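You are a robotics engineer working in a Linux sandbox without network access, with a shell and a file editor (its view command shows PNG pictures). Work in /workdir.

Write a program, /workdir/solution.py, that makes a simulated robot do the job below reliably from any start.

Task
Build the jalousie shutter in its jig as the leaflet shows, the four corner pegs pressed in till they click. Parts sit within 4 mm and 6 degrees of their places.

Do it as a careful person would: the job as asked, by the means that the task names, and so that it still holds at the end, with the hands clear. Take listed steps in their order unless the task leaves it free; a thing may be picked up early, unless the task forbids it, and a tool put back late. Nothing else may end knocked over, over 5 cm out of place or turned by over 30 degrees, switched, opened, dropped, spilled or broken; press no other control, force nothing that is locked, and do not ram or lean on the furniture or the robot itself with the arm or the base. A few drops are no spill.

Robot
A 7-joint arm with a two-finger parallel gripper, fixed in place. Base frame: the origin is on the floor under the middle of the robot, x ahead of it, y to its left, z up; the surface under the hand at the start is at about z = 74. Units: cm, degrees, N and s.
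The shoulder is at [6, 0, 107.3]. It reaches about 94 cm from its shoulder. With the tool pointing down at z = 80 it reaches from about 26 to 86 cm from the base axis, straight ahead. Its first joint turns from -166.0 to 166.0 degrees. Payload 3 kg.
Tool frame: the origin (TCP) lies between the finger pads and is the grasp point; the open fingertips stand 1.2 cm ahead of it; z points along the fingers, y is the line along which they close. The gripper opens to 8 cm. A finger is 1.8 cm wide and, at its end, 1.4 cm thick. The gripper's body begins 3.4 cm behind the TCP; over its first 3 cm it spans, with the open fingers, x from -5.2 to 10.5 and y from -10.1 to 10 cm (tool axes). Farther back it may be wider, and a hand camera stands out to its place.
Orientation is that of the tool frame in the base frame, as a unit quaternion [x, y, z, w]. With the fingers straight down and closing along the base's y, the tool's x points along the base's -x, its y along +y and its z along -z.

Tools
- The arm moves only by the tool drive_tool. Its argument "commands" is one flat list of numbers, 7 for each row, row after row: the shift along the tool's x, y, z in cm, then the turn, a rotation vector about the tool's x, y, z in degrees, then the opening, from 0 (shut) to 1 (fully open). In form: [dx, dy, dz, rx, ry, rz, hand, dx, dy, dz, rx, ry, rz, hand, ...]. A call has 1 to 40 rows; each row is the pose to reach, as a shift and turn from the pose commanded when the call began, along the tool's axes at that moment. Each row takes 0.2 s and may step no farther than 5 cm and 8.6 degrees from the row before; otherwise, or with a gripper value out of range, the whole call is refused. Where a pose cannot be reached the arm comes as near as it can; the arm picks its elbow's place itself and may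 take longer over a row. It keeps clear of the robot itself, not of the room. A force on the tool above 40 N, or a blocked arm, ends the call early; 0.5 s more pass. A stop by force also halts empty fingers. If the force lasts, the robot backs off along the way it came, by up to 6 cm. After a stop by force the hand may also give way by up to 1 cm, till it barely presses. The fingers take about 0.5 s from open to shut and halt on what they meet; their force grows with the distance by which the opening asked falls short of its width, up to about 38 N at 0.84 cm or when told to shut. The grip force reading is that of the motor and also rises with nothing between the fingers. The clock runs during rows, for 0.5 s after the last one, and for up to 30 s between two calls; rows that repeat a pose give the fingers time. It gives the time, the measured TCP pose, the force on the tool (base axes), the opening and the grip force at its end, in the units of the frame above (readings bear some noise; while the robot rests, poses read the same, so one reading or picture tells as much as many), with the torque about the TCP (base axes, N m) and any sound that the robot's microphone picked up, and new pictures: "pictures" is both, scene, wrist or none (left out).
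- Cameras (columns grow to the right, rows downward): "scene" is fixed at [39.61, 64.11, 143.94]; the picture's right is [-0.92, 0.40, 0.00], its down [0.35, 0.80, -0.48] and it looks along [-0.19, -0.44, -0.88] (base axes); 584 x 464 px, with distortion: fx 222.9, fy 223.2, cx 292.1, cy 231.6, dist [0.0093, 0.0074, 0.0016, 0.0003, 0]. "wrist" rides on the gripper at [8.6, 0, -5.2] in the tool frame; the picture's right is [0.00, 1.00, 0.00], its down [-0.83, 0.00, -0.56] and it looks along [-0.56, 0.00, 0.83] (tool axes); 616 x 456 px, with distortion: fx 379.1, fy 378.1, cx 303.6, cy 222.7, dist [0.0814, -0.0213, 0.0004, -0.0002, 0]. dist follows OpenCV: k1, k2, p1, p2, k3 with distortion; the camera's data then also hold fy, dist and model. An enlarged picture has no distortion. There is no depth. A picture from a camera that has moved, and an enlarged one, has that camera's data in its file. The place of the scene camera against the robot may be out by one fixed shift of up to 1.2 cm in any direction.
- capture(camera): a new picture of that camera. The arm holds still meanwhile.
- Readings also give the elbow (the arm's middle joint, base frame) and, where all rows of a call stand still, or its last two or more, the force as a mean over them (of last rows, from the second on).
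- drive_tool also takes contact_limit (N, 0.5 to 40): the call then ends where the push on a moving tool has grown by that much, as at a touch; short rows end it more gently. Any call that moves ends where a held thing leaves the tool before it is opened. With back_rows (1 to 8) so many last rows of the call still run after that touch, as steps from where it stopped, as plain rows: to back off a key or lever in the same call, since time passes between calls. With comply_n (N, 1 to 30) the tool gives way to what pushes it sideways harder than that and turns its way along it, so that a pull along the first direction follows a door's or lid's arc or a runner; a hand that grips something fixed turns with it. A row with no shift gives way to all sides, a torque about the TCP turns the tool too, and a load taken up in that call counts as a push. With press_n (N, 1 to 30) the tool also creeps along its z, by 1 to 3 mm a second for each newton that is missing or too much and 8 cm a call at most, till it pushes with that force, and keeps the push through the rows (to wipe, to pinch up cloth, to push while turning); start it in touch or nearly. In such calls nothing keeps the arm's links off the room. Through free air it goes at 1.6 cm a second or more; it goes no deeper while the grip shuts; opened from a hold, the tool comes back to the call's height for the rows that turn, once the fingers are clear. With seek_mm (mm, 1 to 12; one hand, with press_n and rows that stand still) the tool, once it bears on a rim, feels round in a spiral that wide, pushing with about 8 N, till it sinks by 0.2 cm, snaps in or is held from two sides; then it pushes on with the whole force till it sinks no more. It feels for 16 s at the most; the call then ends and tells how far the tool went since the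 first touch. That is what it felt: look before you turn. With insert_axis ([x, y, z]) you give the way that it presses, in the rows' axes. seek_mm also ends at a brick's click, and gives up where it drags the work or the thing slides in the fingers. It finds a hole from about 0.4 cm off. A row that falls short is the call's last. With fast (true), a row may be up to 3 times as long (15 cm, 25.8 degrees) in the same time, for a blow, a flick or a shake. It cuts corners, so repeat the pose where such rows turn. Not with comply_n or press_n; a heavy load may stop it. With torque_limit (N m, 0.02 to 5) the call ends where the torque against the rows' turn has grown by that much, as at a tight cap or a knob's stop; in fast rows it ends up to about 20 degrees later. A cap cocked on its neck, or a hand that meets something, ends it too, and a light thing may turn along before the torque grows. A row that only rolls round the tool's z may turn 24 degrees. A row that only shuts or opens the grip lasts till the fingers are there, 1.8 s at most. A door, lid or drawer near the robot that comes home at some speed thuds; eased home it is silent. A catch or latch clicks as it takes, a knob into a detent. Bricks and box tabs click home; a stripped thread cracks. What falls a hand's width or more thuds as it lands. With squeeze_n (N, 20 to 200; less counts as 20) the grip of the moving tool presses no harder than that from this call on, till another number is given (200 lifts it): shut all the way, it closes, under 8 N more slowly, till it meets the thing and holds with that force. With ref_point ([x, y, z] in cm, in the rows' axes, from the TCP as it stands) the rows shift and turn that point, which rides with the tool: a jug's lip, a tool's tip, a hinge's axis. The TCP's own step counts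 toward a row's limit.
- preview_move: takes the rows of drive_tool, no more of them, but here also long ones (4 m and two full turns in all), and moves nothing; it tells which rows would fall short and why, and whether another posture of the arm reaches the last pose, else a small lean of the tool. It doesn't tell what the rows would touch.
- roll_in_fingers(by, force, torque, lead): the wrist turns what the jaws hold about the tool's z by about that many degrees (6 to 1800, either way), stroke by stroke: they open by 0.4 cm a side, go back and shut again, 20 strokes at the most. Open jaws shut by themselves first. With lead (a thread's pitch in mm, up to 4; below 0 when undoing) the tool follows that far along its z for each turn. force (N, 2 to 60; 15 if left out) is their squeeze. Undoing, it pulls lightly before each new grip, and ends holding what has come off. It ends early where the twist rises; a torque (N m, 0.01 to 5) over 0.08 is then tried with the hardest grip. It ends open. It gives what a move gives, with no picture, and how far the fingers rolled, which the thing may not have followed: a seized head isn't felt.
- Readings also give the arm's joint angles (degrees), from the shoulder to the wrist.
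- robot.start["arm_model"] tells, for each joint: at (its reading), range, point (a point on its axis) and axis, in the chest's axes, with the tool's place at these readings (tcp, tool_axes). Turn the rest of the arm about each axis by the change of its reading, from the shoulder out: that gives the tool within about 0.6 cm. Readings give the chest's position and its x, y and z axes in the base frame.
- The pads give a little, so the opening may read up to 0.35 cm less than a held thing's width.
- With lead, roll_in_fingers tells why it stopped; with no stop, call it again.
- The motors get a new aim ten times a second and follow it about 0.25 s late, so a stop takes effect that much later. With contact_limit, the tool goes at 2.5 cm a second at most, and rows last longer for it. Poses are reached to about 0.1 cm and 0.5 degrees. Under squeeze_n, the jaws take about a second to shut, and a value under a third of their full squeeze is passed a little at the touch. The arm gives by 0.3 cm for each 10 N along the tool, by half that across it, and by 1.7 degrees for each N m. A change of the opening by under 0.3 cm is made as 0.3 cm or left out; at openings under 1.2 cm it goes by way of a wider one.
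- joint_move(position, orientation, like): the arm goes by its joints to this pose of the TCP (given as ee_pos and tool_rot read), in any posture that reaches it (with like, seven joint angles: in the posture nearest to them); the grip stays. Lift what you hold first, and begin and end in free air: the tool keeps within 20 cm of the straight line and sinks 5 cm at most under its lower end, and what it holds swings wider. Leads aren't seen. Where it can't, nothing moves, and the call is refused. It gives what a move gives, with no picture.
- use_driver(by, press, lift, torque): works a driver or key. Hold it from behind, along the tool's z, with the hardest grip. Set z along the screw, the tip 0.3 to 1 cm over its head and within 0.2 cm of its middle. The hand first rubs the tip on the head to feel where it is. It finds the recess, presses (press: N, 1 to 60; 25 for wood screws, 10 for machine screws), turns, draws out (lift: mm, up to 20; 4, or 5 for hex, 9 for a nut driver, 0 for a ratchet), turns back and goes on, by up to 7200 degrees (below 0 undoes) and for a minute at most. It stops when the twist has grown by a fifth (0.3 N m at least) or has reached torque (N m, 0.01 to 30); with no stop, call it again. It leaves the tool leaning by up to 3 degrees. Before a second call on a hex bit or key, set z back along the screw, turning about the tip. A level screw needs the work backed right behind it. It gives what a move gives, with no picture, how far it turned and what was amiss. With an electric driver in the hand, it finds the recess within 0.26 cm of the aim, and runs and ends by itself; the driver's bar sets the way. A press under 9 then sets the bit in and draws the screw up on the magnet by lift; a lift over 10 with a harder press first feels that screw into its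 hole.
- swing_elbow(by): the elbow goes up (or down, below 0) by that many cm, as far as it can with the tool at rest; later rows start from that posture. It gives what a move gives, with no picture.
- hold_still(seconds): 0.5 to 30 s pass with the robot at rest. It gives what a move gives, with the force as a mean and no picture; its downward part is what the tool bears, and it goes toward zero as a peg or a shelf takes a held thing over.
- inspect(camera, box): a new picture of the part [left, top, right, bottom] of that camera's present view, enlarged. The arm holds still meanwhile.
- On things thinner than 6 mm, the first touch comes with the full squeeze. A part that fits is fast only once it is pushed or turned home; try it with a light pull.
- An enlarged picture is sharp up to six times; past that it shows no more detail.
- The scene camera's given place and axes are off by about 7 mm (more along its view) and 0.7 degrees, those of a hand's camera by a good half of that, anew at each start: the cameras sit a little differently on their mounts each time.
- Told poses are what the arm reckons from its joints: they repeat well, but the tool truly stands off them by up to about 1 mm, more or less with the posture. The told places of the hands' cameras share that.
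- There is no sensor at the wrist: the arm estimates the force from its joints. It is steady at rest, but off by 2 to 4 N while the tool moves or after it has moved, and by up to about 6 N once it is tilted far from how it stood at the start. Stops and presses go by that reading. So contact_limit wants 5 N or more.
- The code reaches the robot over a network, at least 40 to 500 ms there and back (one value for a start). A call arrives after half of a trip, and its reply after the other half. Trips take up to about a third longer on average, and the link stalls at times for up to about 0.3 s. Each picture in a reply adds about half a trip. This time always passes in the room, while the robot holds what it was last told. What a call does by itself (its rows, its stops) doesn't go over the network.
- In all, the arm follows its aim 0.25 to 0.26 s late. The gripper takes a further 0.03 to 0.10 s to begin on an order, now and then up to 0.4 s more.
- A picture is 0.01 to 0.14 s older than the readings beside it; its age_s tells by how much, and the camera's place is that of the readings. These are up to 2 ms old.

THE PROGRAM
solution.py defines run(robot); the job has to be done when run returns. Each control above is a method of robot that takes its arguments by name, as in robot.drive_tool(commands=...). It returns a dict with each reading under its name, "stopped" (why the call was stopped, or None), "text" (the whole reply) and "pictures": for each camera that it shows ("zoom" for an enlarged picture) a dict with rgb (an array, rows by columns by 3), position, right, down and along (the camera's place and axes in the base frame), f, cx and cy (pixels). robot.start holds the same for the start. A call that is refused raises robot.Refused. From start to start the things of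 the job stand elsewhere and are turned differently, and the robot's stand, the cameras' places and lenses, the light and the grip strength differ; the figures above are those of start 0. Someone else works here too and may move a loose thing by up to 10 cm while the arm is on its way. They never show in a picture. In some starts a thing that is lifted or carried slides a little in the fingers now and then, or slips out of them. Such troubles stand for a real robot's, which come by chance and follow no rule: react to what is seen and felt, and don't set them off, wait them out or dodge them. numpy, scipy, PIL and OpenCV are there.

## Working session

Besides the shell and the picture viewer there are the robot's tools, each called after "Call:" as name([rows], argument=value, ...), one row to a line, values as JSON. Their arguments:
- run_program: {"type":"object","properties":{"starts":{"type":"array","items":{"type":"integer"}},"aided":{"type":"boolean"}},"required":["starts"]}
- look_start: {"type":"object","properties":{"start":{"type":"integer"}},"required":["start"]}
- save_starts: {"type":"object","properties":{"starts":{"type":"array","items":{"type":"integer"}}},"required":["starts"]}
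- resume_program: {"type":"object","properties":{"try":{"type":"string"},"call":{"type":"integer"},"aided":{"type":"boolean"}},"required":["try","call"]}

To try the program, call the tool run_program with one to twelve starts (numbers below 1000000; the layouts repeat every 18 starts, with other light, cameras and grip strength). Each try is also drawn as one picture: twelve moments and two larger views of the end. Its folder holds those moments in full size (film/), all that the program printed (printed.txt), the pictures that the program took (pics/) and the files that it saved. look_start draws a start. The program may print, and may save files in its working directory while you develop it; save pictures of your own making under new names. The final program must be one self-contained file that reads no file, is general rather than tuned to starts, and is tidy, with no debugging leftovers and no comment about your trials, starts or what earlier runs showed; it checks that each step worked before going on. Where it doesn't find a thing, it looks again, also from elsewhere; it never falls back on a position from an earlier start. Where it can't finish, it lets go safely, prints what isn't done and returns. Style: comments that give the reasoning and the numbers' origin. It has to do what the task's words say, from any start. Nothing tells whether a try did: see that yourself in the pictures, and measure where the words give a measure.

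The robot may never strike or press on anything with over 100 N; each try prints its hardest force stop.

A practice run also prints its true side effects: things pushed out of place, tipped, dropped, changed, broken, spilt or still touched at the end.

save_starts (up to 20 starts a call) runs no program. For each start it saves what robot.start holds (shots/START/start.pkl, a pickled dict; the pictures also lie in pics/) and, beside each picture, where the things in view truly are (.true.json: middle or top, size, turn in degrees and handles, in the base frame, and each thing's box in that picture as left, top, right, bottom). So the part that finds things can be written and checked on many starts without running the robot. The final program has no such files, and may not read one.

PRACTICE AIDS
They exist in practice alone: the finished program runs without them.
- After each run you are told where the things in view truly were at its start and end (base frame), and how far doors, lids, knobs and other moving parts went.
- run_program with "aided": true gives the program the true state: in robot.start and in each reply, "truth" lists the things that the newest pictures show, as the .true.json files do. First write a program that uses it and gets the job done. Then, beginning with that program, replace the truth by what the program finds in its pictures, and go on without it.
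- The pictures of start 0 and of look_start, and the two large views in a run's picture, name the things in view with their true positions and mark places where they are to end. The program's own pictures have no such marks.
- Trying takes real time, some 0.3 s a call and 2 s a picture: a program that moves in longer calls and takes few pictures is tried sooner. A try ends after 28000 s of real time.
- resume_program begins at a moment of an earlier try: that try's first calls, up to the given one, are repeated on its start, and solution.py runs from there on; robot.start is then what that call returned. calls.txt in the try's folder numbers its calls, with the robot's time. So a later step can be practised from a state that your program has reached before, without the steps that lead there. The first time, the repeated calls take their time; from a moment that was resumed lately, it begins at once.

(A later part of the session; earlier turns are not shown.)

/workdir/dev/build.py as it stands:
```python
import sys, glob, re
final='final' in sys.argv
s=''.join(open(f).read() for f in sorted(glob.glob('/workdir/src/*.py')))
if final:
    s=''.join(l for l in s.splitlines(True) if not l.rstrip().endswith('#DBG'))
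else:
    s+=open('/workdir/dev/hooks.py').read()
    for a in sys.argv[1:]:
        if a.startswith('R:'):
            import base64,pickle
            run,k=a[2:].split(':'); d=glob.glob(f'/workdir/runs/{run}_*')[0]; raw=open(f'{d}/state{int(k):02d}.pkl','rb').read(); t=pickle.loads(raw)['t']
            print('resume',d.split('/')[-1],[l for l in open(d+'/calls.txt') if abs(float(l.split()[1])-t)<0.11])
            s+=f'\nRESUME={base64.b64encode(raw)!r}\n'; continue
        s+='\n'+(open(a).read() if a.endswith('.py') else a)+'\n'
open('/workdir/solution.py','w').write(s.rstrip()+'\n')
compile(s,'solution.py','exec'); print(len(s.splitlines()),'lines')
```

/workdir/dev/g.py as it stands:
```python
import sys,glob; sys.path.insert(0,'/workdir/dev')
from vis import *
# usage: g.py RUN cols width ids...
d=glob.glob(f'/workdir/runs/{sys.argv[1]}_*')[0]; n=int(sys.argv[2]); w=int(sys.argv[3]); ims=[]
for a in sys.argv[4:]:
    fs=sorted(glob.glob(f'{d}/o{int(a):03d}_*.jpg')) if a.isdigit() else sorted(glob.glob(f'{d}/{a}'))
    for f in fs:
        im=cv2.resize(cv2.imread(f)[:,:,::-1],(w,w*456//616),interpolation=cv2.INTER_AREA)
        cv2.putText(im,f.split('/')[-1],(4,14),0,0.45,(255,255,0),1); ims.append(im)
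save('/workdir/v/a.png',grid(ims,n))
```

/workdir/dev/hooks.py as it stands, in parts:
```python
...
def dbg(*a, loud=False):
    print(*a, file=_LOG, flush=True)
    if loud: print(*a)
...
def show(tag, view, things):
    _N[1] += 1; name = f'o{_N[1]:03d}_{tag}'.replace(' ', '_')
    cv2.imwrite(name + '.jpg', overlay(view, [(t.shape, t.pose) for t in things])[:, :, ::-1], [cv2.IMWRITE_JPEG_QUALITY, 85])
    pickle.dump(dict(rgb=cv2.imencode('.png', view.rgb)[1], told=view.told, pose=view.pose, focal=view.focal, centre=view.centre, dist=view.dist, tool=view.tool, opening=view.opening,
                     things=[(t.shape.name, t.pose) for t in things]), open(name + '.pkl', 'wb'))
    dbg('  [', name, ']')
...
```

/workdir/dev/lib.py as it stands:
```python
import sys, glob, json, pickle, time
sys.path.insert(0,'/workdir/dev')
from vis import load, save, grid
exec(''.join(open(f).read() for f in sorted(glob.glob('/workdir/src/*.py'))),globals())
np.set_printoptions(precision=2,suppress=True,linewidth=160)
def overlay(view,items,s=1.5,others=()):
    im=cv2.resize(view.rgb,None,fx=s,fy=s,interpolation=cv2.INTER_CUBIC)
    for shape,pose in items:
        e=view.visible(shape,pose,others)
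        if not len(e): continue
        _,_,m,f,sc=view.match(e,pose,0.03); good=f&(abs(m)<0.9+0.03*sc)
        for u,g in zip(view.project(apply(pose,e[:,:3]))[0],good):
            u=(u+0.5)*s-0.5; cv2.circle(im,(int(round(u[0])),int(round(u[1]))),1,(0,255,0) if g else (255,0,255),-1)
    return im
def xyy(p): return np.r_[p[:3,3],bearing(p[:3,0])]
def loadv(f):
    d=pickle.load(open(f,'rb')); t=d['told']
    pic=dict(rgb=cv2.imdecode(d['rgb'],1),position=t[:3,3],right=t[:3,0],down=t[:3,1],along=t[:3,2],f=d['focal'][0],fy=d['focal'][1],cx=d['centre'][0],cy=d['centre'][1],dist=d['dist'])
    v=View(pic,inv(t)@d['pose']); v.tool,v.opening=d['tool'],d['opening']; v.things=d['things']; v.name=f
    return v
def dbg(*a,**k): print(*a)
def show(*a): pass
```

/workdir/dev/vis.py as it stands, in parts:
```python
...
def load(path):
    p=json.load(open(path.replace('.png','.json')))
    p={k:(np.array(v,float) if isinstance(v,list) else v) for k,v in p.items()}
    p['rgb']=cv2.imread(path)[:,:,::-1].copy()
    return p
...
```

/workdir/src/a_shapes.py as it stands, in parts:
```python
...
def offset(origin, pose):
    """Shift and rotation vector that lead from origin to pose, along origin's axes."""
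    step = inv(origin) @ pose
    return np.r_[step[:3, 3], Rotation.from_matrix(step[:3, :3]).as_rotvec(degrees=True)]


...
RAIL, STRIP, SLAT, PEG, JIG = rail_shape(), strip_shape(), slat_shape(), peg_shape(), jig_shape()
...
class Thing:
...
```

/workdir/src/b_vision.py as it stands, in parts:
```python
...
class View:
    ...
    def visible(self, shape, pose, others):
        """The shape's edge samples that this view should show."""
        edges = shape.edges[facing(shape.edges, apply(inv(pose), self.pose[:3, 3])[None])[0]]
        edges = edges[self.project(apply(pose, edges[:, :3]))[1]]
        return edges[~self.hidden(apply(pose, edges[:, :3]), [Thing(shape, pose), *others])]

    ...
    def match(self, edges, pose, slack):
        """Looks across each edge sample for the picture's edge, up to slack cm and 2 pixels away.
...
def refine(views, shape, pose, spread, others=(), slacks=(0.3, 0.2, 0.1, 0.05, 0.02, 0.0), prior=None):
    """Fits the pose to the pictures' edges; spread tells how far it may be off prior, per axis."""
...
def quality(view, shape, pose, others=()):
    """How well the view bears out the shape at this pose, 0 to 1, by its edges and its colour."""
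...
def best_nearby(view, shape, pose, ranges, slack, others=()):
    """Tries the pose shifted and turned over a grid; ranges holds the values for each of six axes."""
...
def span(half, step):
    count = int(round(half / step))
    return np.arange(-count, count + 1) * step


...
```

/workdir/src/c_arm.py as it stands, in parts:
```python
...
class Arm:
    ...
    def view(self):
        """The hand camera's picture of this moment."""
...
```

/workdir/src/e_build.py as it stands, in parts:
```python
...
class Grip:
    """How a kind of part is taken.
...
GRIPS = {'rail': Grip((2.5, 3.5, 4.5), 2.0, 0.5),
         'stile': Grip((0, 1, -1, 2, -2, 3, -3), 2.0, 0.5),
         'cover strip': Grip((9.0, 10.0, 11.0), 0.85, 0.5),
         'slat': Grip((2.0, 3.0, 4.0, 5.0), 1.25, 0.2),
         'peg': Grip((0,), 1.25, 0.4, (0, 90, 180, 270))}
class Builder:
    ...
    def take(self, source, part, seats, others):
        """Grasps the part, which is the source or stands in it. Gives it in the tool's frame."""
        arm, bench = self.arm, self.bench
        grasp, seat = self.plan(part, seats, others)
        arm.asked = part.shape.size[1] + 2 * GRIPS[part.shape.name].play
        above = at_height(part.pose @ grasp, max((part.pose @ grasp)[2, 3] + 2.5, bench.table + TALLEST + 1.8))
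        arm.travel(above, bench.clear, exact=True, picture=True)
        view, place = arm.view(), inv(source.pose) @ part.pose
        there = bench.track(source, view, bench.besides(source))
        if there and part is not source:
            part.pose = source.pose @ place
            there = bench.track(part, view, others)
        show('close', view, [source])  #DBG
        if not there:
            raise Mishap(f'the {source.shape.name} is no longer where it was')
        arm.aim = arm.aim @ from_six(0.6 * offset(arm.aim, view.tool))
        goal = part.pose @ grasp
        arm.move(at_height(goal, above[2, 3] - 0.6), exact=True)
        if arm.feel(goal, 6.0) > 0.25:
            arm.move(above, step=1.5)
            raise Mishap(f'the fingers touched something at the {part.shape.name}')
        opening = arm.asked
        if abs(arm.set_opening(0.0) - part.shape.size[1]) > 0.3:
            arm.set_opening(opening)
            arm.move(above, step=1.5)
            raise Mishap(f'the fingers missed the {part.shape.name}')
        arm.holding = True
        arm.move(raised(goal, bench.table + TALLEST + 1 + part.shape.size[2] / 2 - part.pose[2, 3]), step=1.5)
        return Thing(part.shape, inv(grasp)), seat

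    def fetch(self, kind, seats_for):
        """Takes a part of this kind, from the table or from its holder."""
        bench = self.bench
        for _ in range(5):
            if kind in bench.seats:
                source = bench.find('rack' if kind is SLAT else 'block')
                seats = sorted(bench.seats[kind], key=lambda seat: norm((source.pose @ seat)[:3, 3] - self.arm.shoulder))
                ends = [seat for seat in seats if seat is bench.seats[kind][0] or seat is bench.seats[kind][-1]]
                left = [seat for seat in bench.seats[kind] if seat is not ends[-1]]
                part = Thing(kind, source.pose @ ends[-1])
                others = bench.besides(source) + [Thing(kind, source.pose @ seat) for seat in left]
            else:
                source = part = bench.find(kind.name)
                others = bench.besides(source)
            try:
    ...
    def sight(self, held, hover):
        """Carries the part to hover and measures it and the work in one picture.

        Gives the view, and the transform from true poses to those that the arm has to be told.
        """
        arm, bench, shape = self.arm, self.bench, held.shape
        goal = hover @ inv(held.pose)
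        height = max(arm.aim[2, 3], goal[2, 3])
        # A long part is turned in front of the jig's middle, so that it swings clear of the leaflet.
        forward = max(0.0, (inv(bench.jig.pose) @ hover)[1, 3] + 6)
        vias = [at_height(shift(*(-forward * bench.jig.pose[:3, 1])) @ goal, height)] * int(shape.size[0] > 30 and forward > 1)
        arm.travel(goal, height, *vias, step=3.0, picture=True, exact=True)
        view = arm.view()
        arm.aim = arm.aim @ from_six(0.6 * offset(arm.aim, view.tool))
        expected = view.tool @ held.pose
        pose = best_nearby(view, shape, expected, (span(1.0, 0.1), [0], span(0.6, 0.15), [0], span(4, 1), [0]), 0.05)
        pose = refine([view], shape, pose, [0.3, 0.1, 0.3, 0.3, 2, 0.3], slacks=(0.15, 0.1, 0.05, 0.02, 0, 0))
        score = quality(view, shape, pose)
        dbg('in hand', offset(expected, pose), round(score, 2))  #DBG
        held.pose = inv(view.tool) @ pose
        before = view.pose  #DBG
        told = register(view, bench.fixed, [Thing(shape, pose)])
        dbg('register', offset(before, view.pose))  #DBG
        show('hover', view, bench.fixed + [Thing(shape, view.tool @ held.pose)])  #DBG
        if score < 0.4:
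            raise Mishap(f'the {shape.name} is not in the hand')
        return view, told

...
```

View /workdir/runs/014_start0/film.png

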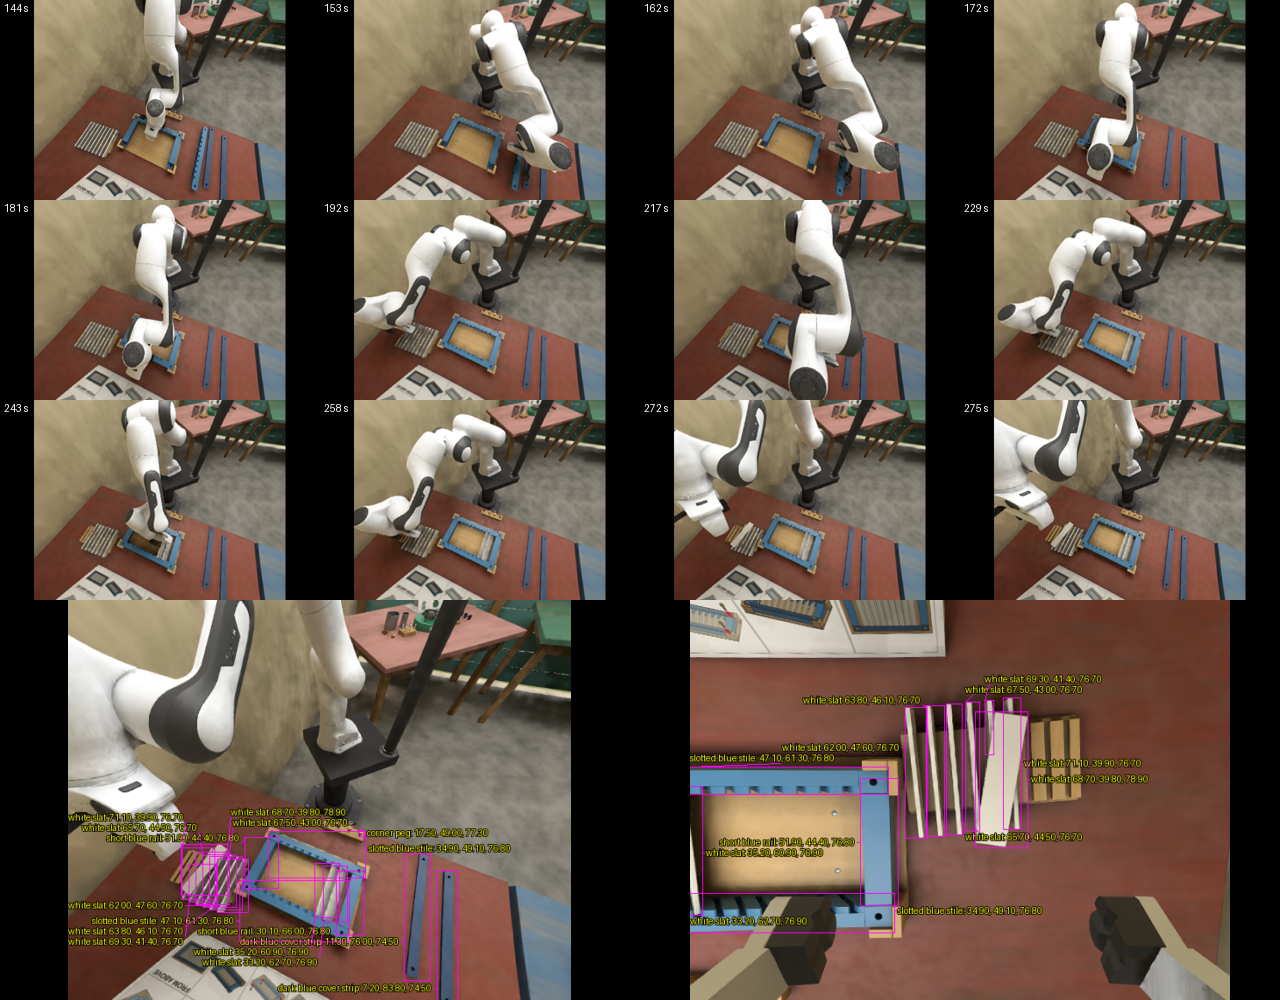

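```bash
cd /workdir; python3 - <<'EOF'
p='src/e_build.py'; s=open(p).read()
s=s.replace("'slat': Grip((2.0, 3.0, 4.0, 5.0), 1.25, 0.2)","'slat': Grip((2.0, 3.0, 4.0, 5.0), 1.85, 0.2)")
s=s.replace("norm((source.pose @ seat)[:3, 3] - self.arm.shoulder))","-norm((source.pose @ seat)[:3, 3] - bench.jig.pose[:3, 3]))")
s=s.replace("""part.pose[2, 3]), step=1.5)
        return Thing(part.shape, inv(grasp)), seat
""","""part.pose[2, 3]), step=1.5, picture=True)
        held = Thing(part.shape, inv(grasp))
        self.in_hand(held, arm.view())
        return held, seat

    def in_hand(self, held, view):
        shape, expected = held.shape, view.tool @ held.pose
        pose = best_nearby(view, shape, expected, (span(1.2, 0.12), [0], span(1.2, 0.15), [0], span(8, 1), [0]), 0.05)
        pose = refine([view], shape, pose, [0.3, 0.1, 0.3, 0.3, 2, 0.3], slacks=(0.15, 0.1, 0.05, 0.02, 0, 0))
        score = quality(view, shape, pose)
        miss = offset(expected, pose)  #DBG
        dbg('in hand', shape.name, miss, round(score, 2), loud=score < 0.8 or norm(miss[:3]) > 0.25 or norm(miss[3:]) > 1.5)  #DBG
        show('held', view, [Thing(shape, pose)])  #DBG
        held.pose = inv(view.tool) @ pose
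        return score
""")
a=s.index("        expected = view.tool @ held.pose\n        pose = best"); b=s.index("        before = view.pose")
s=s[:a]+"        score = self.in_hand(held, view)\n        pose = view.tool @ held.pose\n"+s[b:]
open(p,'w').write(s)
EOF
python3 dev/build.py STOP=13 R:014:6
```

```text
resume 014_start0 ['76 249.9 s drive_tool\n']
1215 lines
```

Call:
resume_program(try="014_start0", call=76)

```text
start 0: the program ran to its end; ended at 558 s after 132 calls; force stops 1, the hardest at 40 N; side effects: none; picture: runs/015_start0/film.png
truly, at the start (base frame, cm): short blue rail middle [48.1, 24.7, 75.9], turned 48.0 degrees; slotted blue stile middle [22.6, 67.0, 75.9], turned 39.0 degrees; dark blue cover strip middle [11.3, 76.0, 74.5], turned 46.0 degrees; short blue rail middle [59.2, 26.0, 75.9], turned 34.0 degrees; slotted blue stile middle [17.3, 73.8, 75.9], turned 44.0 degrees; dark blue cover strip middle [7.2, 83.8, 74.5], turned 47.0 degrees; white slat middle [65.4, 46.8, 76.7], turned -41.0 degrees; white slat middle [67.3, 45.2, 76.7], turned -41.0 degrees; white slat middle [69.1, 43.7, 76.7], turned -41.0 degrees; white slat middle [70.9, 42.1, 76.7], turned -41.0 degrees; white slat middle [72.7, 40.5, 76.7], turned -41.0 degrees; white slat middle [74.5, 39.0, 76.7], turned -41.0 degrees; white slat middle [76.3, 37.4, 76.7], turned -41.0 degrees; white slat middle [78.1, 35.8, 76.7], turned -41.0 degrees; white slat middle [80.0, 34.2, 76.7], turned -41.0 degrees; corner peg middle [17.5, 49.0, 77.3], turned -45.0 degrees
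truly, at the end (base frame, cm): short blue rail middle [30.1, 66.0, 76.8], turned -45.0 degrees; slotted blue stile middle [34.8, 49.1, 76.8], turned -45.0 degrees; dark blue cover strip middle [11.3, 76.0, 74.5], turned 46.0 degrees; short blue rail middle [51.9, 44.4, 76.8], turned -45.0 degrees; slotted blue stile middle [47.1, 61.3, 76.8], turned -45.0 degrees; dark blue cover strip middle [7.2, 83.8, 74.5], turned 47.0 degrees; white slat middle [37.2, 59.1, 76.9], turned -45.0 degrees; white slat middle [39.0, 57.1, 76.9], turned -45.0 degrees; white slat middle [44.1, 52.9, 79.0], turned 111.0 degrees; white slat middle [46.3, 50.2, 79.3], turned 135.0 degrees; white slat middle [48.4, 48.2, 79.3], turned 135.0 degrees; white slat middle [50.1, 46.4, 79.4], turned 135.0 degrees; white slat middle [51.9, 44.0, 79.6], turned 135.0 degrees; white slat middle [35.1, 60.9, 76.9], turned -45.0 degrees; white slat middle [33.2, 62.8, 76.9], turned -45.0 degrees; corner peg middle [17.5, 49.0, 77.3], turned -45.0 degrees
in hand slat [-0.09  0.02  0.35  0.02 -0.61  0.02] 1.0
slat 2 1.4 40
short [ 0.05 -0.01 -0.01 -0.11  0.21  0.04] [-0.4, 2.3, 2.3]
slat check [-0.04  0.1   0.14 -1.5  -0.    0.01] 0.93
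in hand slat [-0.13  0.01 -0.89 -0.06  2.24  0.06] 0.99
slat 3 0.8 40
short [-0.03 -0.01  0.05  0.    0.18  0.14] [-0.6, 1.1, 0.9]
slat check [-0.   -0.01  0.1   0.81 -0.13 -0.03] 0.99
in hand slat [-0.12  0.01  0.49  0.   -1.76  0.03] 0.98
slat 4 1.4 40
short [-0.07  0.07  4.34 -1.04 -0.05  0.05] [0.0, 1.1, 3.3]
slat check [-0.01  0.2   0.31  0.22 -0.21 -0.02] 0.21
push 1.539930499510729
slat check [-0.   -0.    0.01 -0.45 -0.21 -0.02] 0.26
in hand slat [-0.07  0.01  0.44  0.   -0.91  0.02] 1.0
slat 5 3.45 29
in hand slat [ 0.35  0.   -1.18 -0.02  1.83  0.02] 1.0
short [ 0.1   0.2   0.92 -0.02 -0.36  0.25] [-0.5, 1.3, -0.5]
slat check [-0.01 -0.1   2.78  0.1   0.49  0.01] 0.42
push 2.283305054743495
slat check [ 0.02  0.11  2.81 -0.35  0.4   0.05] 0.42
push 2.2596738136117143
slat check [-0.01  0.09  2.61  0.12  0.85  0.04] 0.46
push 2.2762883113451977
in hand slat [-0.06  0.01  0.44 -0.02 -0.84  0.03] 1.0
slat 6 3.45 29
in hand slat [ 0.36  0.01 -1.19 -0.01  1.76  0.02] 1.0
short [ 0.05  0.23  1.25 -0.06 -0.14 -0.17] [-0.4, 0.2, -1.0]
slat check [0.02 0.32 3.32 1.33 0.18 0.04] 0.47
push 2.392625456760934
slat check [ 0.01  0.31  3.3   1.31 -0.41 -0.01] 0.51
push 2.35473167030293
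slat check [ 0.01  0.31  3.11  1.28 -0.21 -0.01] 0.41
push 2.253357973449983
in hand slat [-0.11  0.01  0.38  0.03 -0.14  0.02] 1.0
slat 7 3.1 36
in hand slat [ 0.4   0.   -0.9  -0.01 -0.26  0.01] 0.97
short [ 0.07  0.2   1.84 -0.17  0.11  0.29] [-0.1, -1.2, 2.0]
slat check [ 0.   -0.31  2.81 -1.57  0.94 -0.04] 0.59
push 2.390499258874124
slat check [-0.   -0.29  2.56 -0.85  0.52 -0.04] 0.74
push 2.401278456361371
slat check [ 0.01 -0.19  2.59 -0.39  0.54 -0.  ] 0.69
push 2.382614583581475
in hand slat [-0.09  0.01  0.41  0.01 -0.7  -0.01] 0.98
slat 8 3.5 26
in hand slat [ 0.46 -0.   -1.19  0.01  2.08  0.01] 1.0
short [ 0.13  0.35  1.25  0.09 -0.    0.03] [-0.4, -0.1, 2.8]
slat check [ 0.03 -0.33  2.47 -2.64  0.21  0.05] 0.6
push 2.590470656289644
slat check [ 0.   -0.32  2.35 -2.3   0.05  0.03] 0.6
push 2.605635747341392
slat check [-0.01 -0.    2.53 -1.09 -0.07  0.08] 0.68
push 2.556659841484275
```

```bash
cd /workdir; ls runs/015_start0/*.jpg | head -30; python3 dev/g.py 015 3 640 2 3 8 13 14 15
```

```text
runs/015_start0/o001_close.jpg
runs/015_start0/o002_held.jpg
runs/015_start0/o003_held.jpg
runs/015_start0/o004_hover.jpg
runs/015_start0/o005_in.jpg
runs/015_start0/o006_slat.jpg
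runs/015_start0/o007_close.jpg
runs/015_start0/o008_held.jpg
runs/015_start0/o009_held.jpg
runs/015_start0/o010_hover.jpg
runs/015_start0/o011_in.jpg
runs/015_start0/o012_slat.jpg
runs/015_start0/o013_close.jpg
runs/015_start0/o014_held.jpg
runs/015_start0/o015_held.jpg
runs/015_start0/o016_hover.jpg
runs/015_start0/o017_in.jpg
runs/015_start0/o018_slat.jpg
runs/015_start0/o019_slat.jpg
runs/015_start0/o020_close.jpg
runs/015_start0/o021_held.jpg
runs/015_start0/o022_held.jpg
runs/015_start0/o023_hover.jpg
runs/015_start0/o024_in.jpg
runs/015_start0/o025_slat.jpg
runs/015_start0/o026_slat.jpg
runs/015_start0/o027_slat.jpg
runs/015_start0/o028_close.jpg
runs/015_start0/o029_held.jpg
runs/015_start0/o030_held.jpg
```

View /workdir/v/a.png

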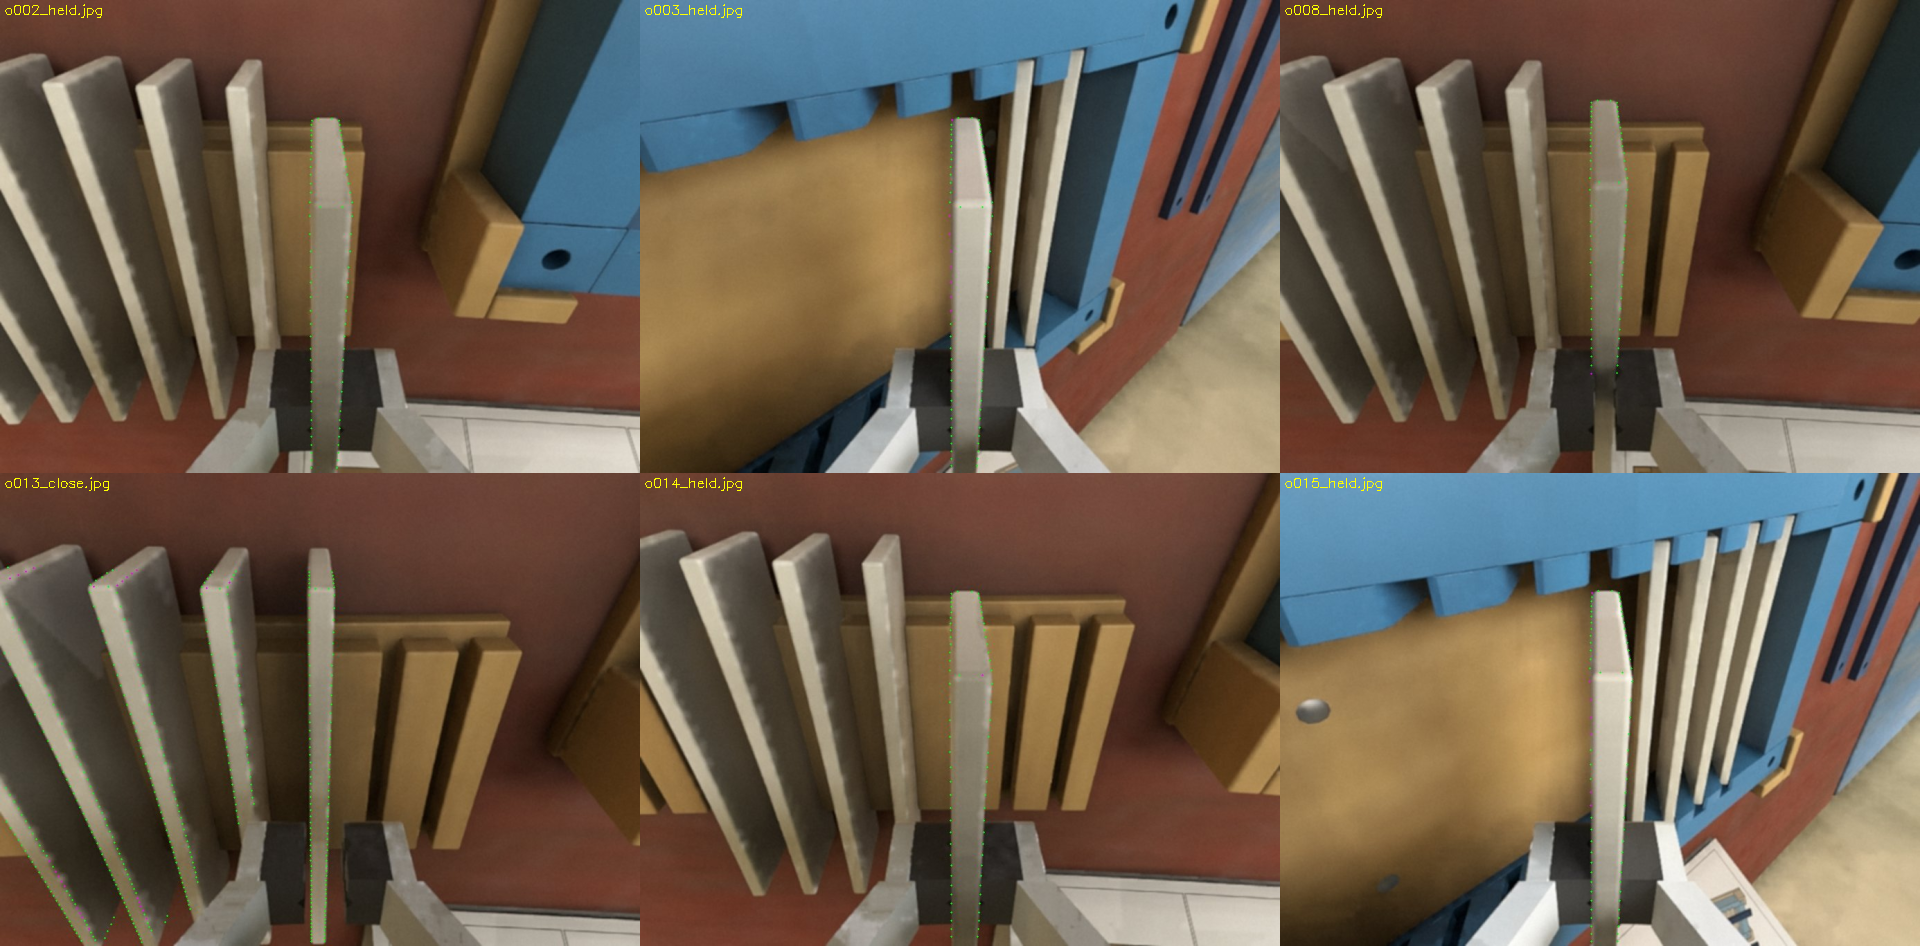

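```bash
cd /workdir; grep -n "step 8" -A32 runs/015_start0/log.txt | cut -c1-330; python3 dev/g.py 015 3 640 16 17 18 23 24 25
```

```text
55:=== step 8 slat 311.0
56-plan slat [  0.     2.     0.     0.2  -14.77  10.43]
57-  t=315.7 [67.79 42.36 81.9 ] miss [ 0.03 -0.   -0.05  0.31  0.21 -0.01] F [-0.3, 0.6, -0.7] op 0.94 0.1 j [ 30  54   6  73  -6  53 -12] {'pictures': 'wrist'}  
58-track rack [ 0.01 -0.03 -0.   -0.01 -0.02 -0.01] 0.85
59-track slat [-0.04  0.    0.04  0.   -0.    0.14] 1.0
60-  [ o013_close ]
61-  t=317.7 [67.78 42.31 81.32] miss [ 0.01 -0.01 -0.03 -0.1  -0.01 -0.15] F [-0.4, 0.4, -0.1] op 0.94 0.1 j [ 30  55   6  73  -6  53 -12] {}  
62-  t=320.5 [67.85 42.33 77.97] miss [ 0.07  0.03 -0.01 -0.1  -0.01 -0.15] F [1.1, 0.2, 0.0] op 0.94 0.1 j [ 30  59   6  71  -6  50 -12] {'contact_limit': 6.0}  
63-  t=321.9 [67.8  42.34 77.97] miss [ 0.03 -0.03 -0.01 -0.07 -0.   -0.1 ] F [0.1, 0.6, -0.5] op 0.56 38.1 j [ 30  59   6  71  -6  50 -12] {}  
64-  t=324.3 [67.73 42.3  84.27] miss [-0.03 -0.05 -0.02 -0.1  -0.01 -0.15] F [0.4, 0.7, -0.5] op 0.56 37.6 j [ 30  52   6  74  -6  55 -12] {'pictures': 'wrist'}  
65-in hand slat [-0.12  0.01  0.49  0.   -1.76  0.03] 0.98
66-  [ o014_held ]
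67-slat 4 1.4 40
68-  t=329.2 [43.41 50.23 83.36] miss [-0.08 -0.01 -0.01  0.18 -0.23  0.09] F [0.4, 0.9, -0.4] op 0.56 37.7 j [ 17  41  31 107  29  45 -26] {'pictures': 'wrist'}  
69-in hand slat [ 0.    0.   -0.06  0.01 -0.06 -0.01] 0.92
70-  [ o015_held ]
71-register [ 0.11  0.1   0.01  0.21 -0.01 -0.07]
72-  [ o016_hover ]
73-  t=330.6 [42.83 50.86 82.14] miss [-0.02 -0.07  1.06 -0.19 -0.11 -0.25] F [-3.7, 0.8, 7.8] op 0.56 38.1 j [ 18  43  31 107  29  43 -26] {} stopped in row 3: the force on the tool passed its limit at 40 N (the readings are from after the stop); the commanded pose is now the measured one ['stops so far: 1, the hardest at 40 N'
74-  t=332.3 [42.76 51.01 81.98] miss [-0.07  0.07  4.34 -1.04 -0.05  0.05] F [0.0, 1.1, 3.3] op 0.56 37.9 j [ 18  42  31 107  28  42 -26] {'contact_limit': 8} stopped in row 4: the force on the tool changed by as much as was asked; the commanded pose now lies on the row's line, as far along as the tool got ['stops so far: 1, th
75-short [-0.07  0.07  4.34 -1.04 -0.05  0.05] [0.0, 1.1, 3.3]
76-  [ o017_in ]
77-  t=334.2 [42.8  51.02 82.03] miss [ 0.03 -0.02  0.05  0.32 -0.05 -0.24] F [-0.9, 0.2, 6.3] op 2.06 0.0 j [ 18  43  31 107  29  42 -25] {}  ['stops so far: 1, the hardest at 40 N']
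78-  t=335.8 [44.16 49.69 84.14] miss [-0.04  0.14 -0.12  0.81 -0.19 -0.12] F [-0.6, 1.3, 0.3] op 2.06 0.1 j [ 16  40  31 107  29  46 -26] {}  ['stops so far: 1, the hardest at 40 N']
79-  t=338.6 [42.11 56.44 93.39] miss [0.01 0.04 0.08 0.07 0.03 0.13] F [0.2, -1.0, 0.7] op 7.94 0.1 j [47 48 15 65 -5 92 15] {'pictures': 'wrist'}  ['stops so far: 1, the hardest at 40 N']
80-slat check [-0.01  0.2   0.31  0.22 -0.21 -0.02] 0.21
81-  [ o018_slat ]
82-  t=341.6 [42.76 53.71 80.98] miss [ 0.07 -0.18  0.36  0.    0.1   0.06] F [-2.2, 0.4, 8.5] op 0.0 29.3 j [ 32  41  23 105   9  35  -4] {}  ['stops so far: 1, the hardest at 40 N']
83-  t=343.0 [42.85 53.66 80.96] miss [ 0.1   0.33  1.5   0.05 -0.01  0.04] F [-1.6, -0.6, 4.0] op 0.0 29.5 j [ 31  41  23 105   9  35  -4] {'contact_limit': 10} stopped in row 3: the force on the tool changed by as much as was asked; the commanded pose now lies on the row's line, as far along as the tool got ['stops so far: 1, 
84-push 1.539930499510729
85-  t=344.7 [43.59 52.82 83.64] miss [-0.07  0.13 -0.1   0.05 -0.09 -0.12] F [1.0, 0.5, 0.0] op 0.0 29.8 j [ 30  38  23 106  10  38  -5] {}  ['stops so far: 1, the hardest at 40 N']
86-  t=347.1 [42.02 56.38 93.28] miss [-0.04  0.02 -0.06 -0.04 -0.02  0.11] F [-1.7, 0.9, 1.3] op 8.01 0.0 j [47 48 15 65 -5 92 15] {'pictures': 'wrist'}  ['stops so far: 1, the hardest at 40 N']
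87-slat check [-0.   -0.    0.01 -0.45 -0.21 -0.02] 0.26
```

View /workdir/v/a.png

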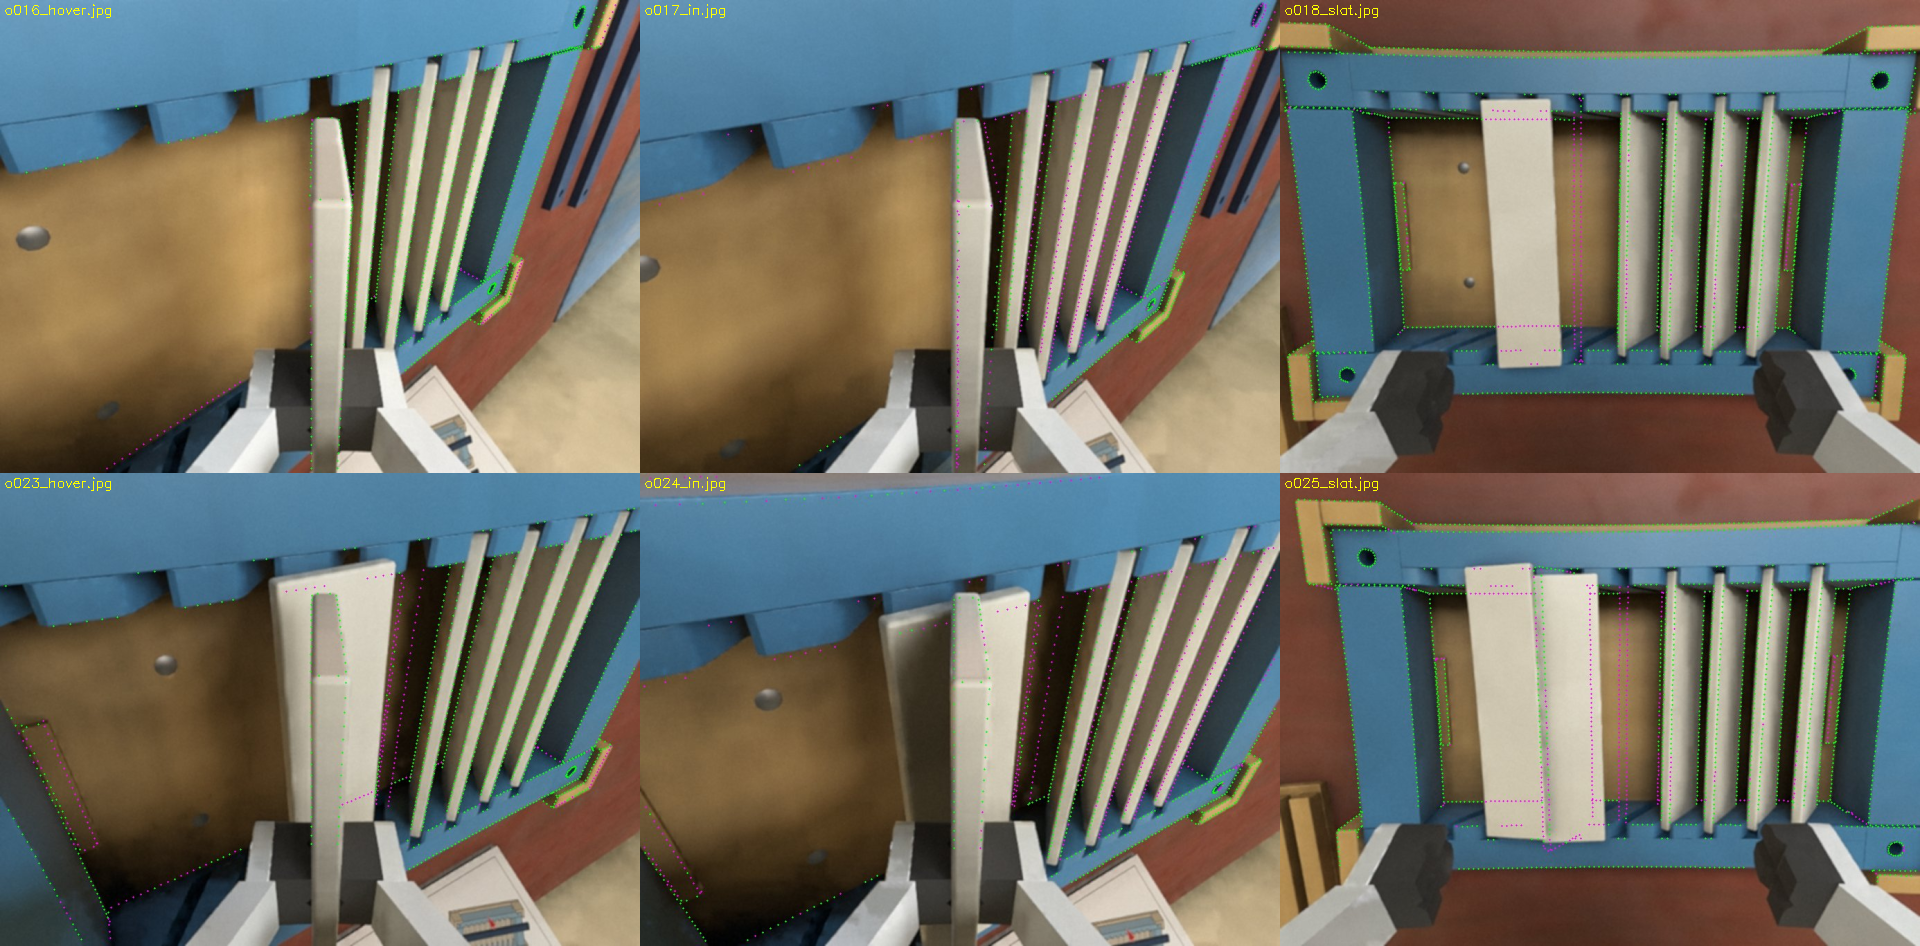

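```bash
cd /workdir; cat > dev/c2.py <<'EOF'
exec(open('/workdir/dev/lib.py').read())
# in-hand fits with tight prior, residuals of cross edges
import re
for n,along in ((2,2),(3,2),(8,2),(9,2),(14,2),(15,2),(21,2),(22,2),(29,2),(30,2),(37,2),(38,2),(45,2),(46,2)):
    fs=glob.glob(f'runs/015*/o{n:03d}_held.pkl')
    if not fs: continue
    v=loadv(fs[0])
    for lean in (0,):
        exp=v.tool@inv(GRIPS['slat'].pose(SLAT,0,along,lean))
        pose=refine([v],SLAT,exp,[0.1,0.1,0.03,0.3,0.1,0.3],slacks=(0.15,0.1,0.05,0.02,0,0))
        e=v.visible(SLAT,pose,[]); _,_,m,f,sc=v.match(e,pose,0.03)
        cross=abs(e[:,4])>0.9
        print(n,offset(exp,pose),round(quality(v,SLAT,pose),2),m[cross],f[cross],e[cross,2])
EOF
python3 dev/c2.py; grep "plan slat" runs/015_start0/log.txt
python3 - <<'EOF'
import cv2,glob,pickle,numpy as np
ims=[]
for n in (2,3,8,9,22,30):
    d=pickle.load(open(glob.glob(f'/workdir/runs/015*/o{n:03d}_held.pkl')[0],'rb'))
    im=cv2.imdecode(d['rgb'],1)[80:456,265:365]
    ims.append(cv2.resize(im,None,fx=3,fy=3,interpolation=cv2.INTER_CUBIC))
cv2.imwrite('/workdir/v/a.png',np.hstack(ims)[:,:,::-1])
EOF
```

```text
2 [ 0.    0.02  0.   -0.    0.   -0.02] 0.97 [-0.43 -0.4  -3.6  -3.77] [ True  True  True  True] [-1.89 -1.89  1.89  1.89]
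3 [ 0.    0.03  0.   -0.02  0.   -0.01] 0.82 [-0.35 -0.3  -3.18 -3.77] [ True  True  True  True] [-1.89 -1.89  1.89  1.89]
8 [-0.01  0.01 -0.   -0.03  0.    0.03] 0.62 [-6.2  -6.25 -6.25 -6.25] [False False False False] [-1.89 -1.89  1.89  1.89]
9 [-0.02  0.02  0.    0.    0.   -0.  ] 0.52 [-6.25 -5.75 -6.25 -6.25] [False False False False] [-1.89 -1.89  1.89  1.89]
14 [-0.    0.02  0.   -0.01  0.   -0.02] 0.95 [-0.86 -0.8   0.5  -3.69] [ True  True  True  True] [-1.89 -1.89  1.89  1.89]
15 [ 0.01  0.03  0.   -0.02  0.   -0.01] 0.92 [-0.29 -0.14 -3.82 -3.94] [ True  True  True  True] [-1.89 -1.89  1.89  1.89]
21 [-0.01  0.01  0.    0.    0.   -0.01] 0.95 [-2.92 -2.86 -0.21 -0.  ] [ True  True  True  True] [-1.89 -1.89  1.89  1.89]
22 [ 0.03  0.02  0.   -0.    0.    0.  ] 0.68 [-1.54 -1.49  3.27  3.38] [ True  True  True  True] [-1.89 -1.89  1.89  1.89]
29 [-0.01  0.01  0.   -0.02  0.   -0.  ] 0.93 [-3.22 -3.18  0.03 -0.07] [ True  True  True  True] [-1.89 -1.89  1.89  1.89]
30 [-0.    0.02  0.    0.01  0.   -0.01] 0.65 [-5.75 -5.75  0.41  0.47] [False False  True  True] [-1.89 -1.89  1.89  1.89]
37 [ 0.    0.02  0.    0.01  0.   -0.04] 1.0 [-0.38 -0.34  0.19 -0.91] [ True  True  True  True] [-1.89 -1.89  1.89  1.89]
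38 [ 0.01  0.02  0.    0.01  0.   -0.02] 0.66 [-0.16 -0.1   3.56  4.18] [ True  True  True  True] [-1.89 -1.89  1.89  1.89]
45 [ 0.    0.02  0.   -0.01  0.   -0.02] 0.4 [-5.75 -5.75 -6.25 -5.75] [False False False False] [-1.89 -1.89  1.89  1.89]
46 [ 0.    0.02  0.   -0.    0.   -0.03] 0.43 [ 3.06 -6.25 -5.99 -5.75] [ True False False False] [-1.89 -1.89  1.89  1.89]
plan slat [  0.     2.     0.     0.2  -11.38  15.17]
plan slat [  0.     2.     0.     0.2  -12.98  12.82]
plan slat [  0.     2.     0.     0.2  -14.77  10.43]
plan slat [  0.     2.     0.     0.2  -16.55   7.99]
plan slat [  0.     2.     0.     0.2  -18.31   5.53]
plan slat [  0.     2.     0.     0.2  -19.94   3.05]
plan slat [  0.     3.     0.     0.3  -21.96   0.56]
```

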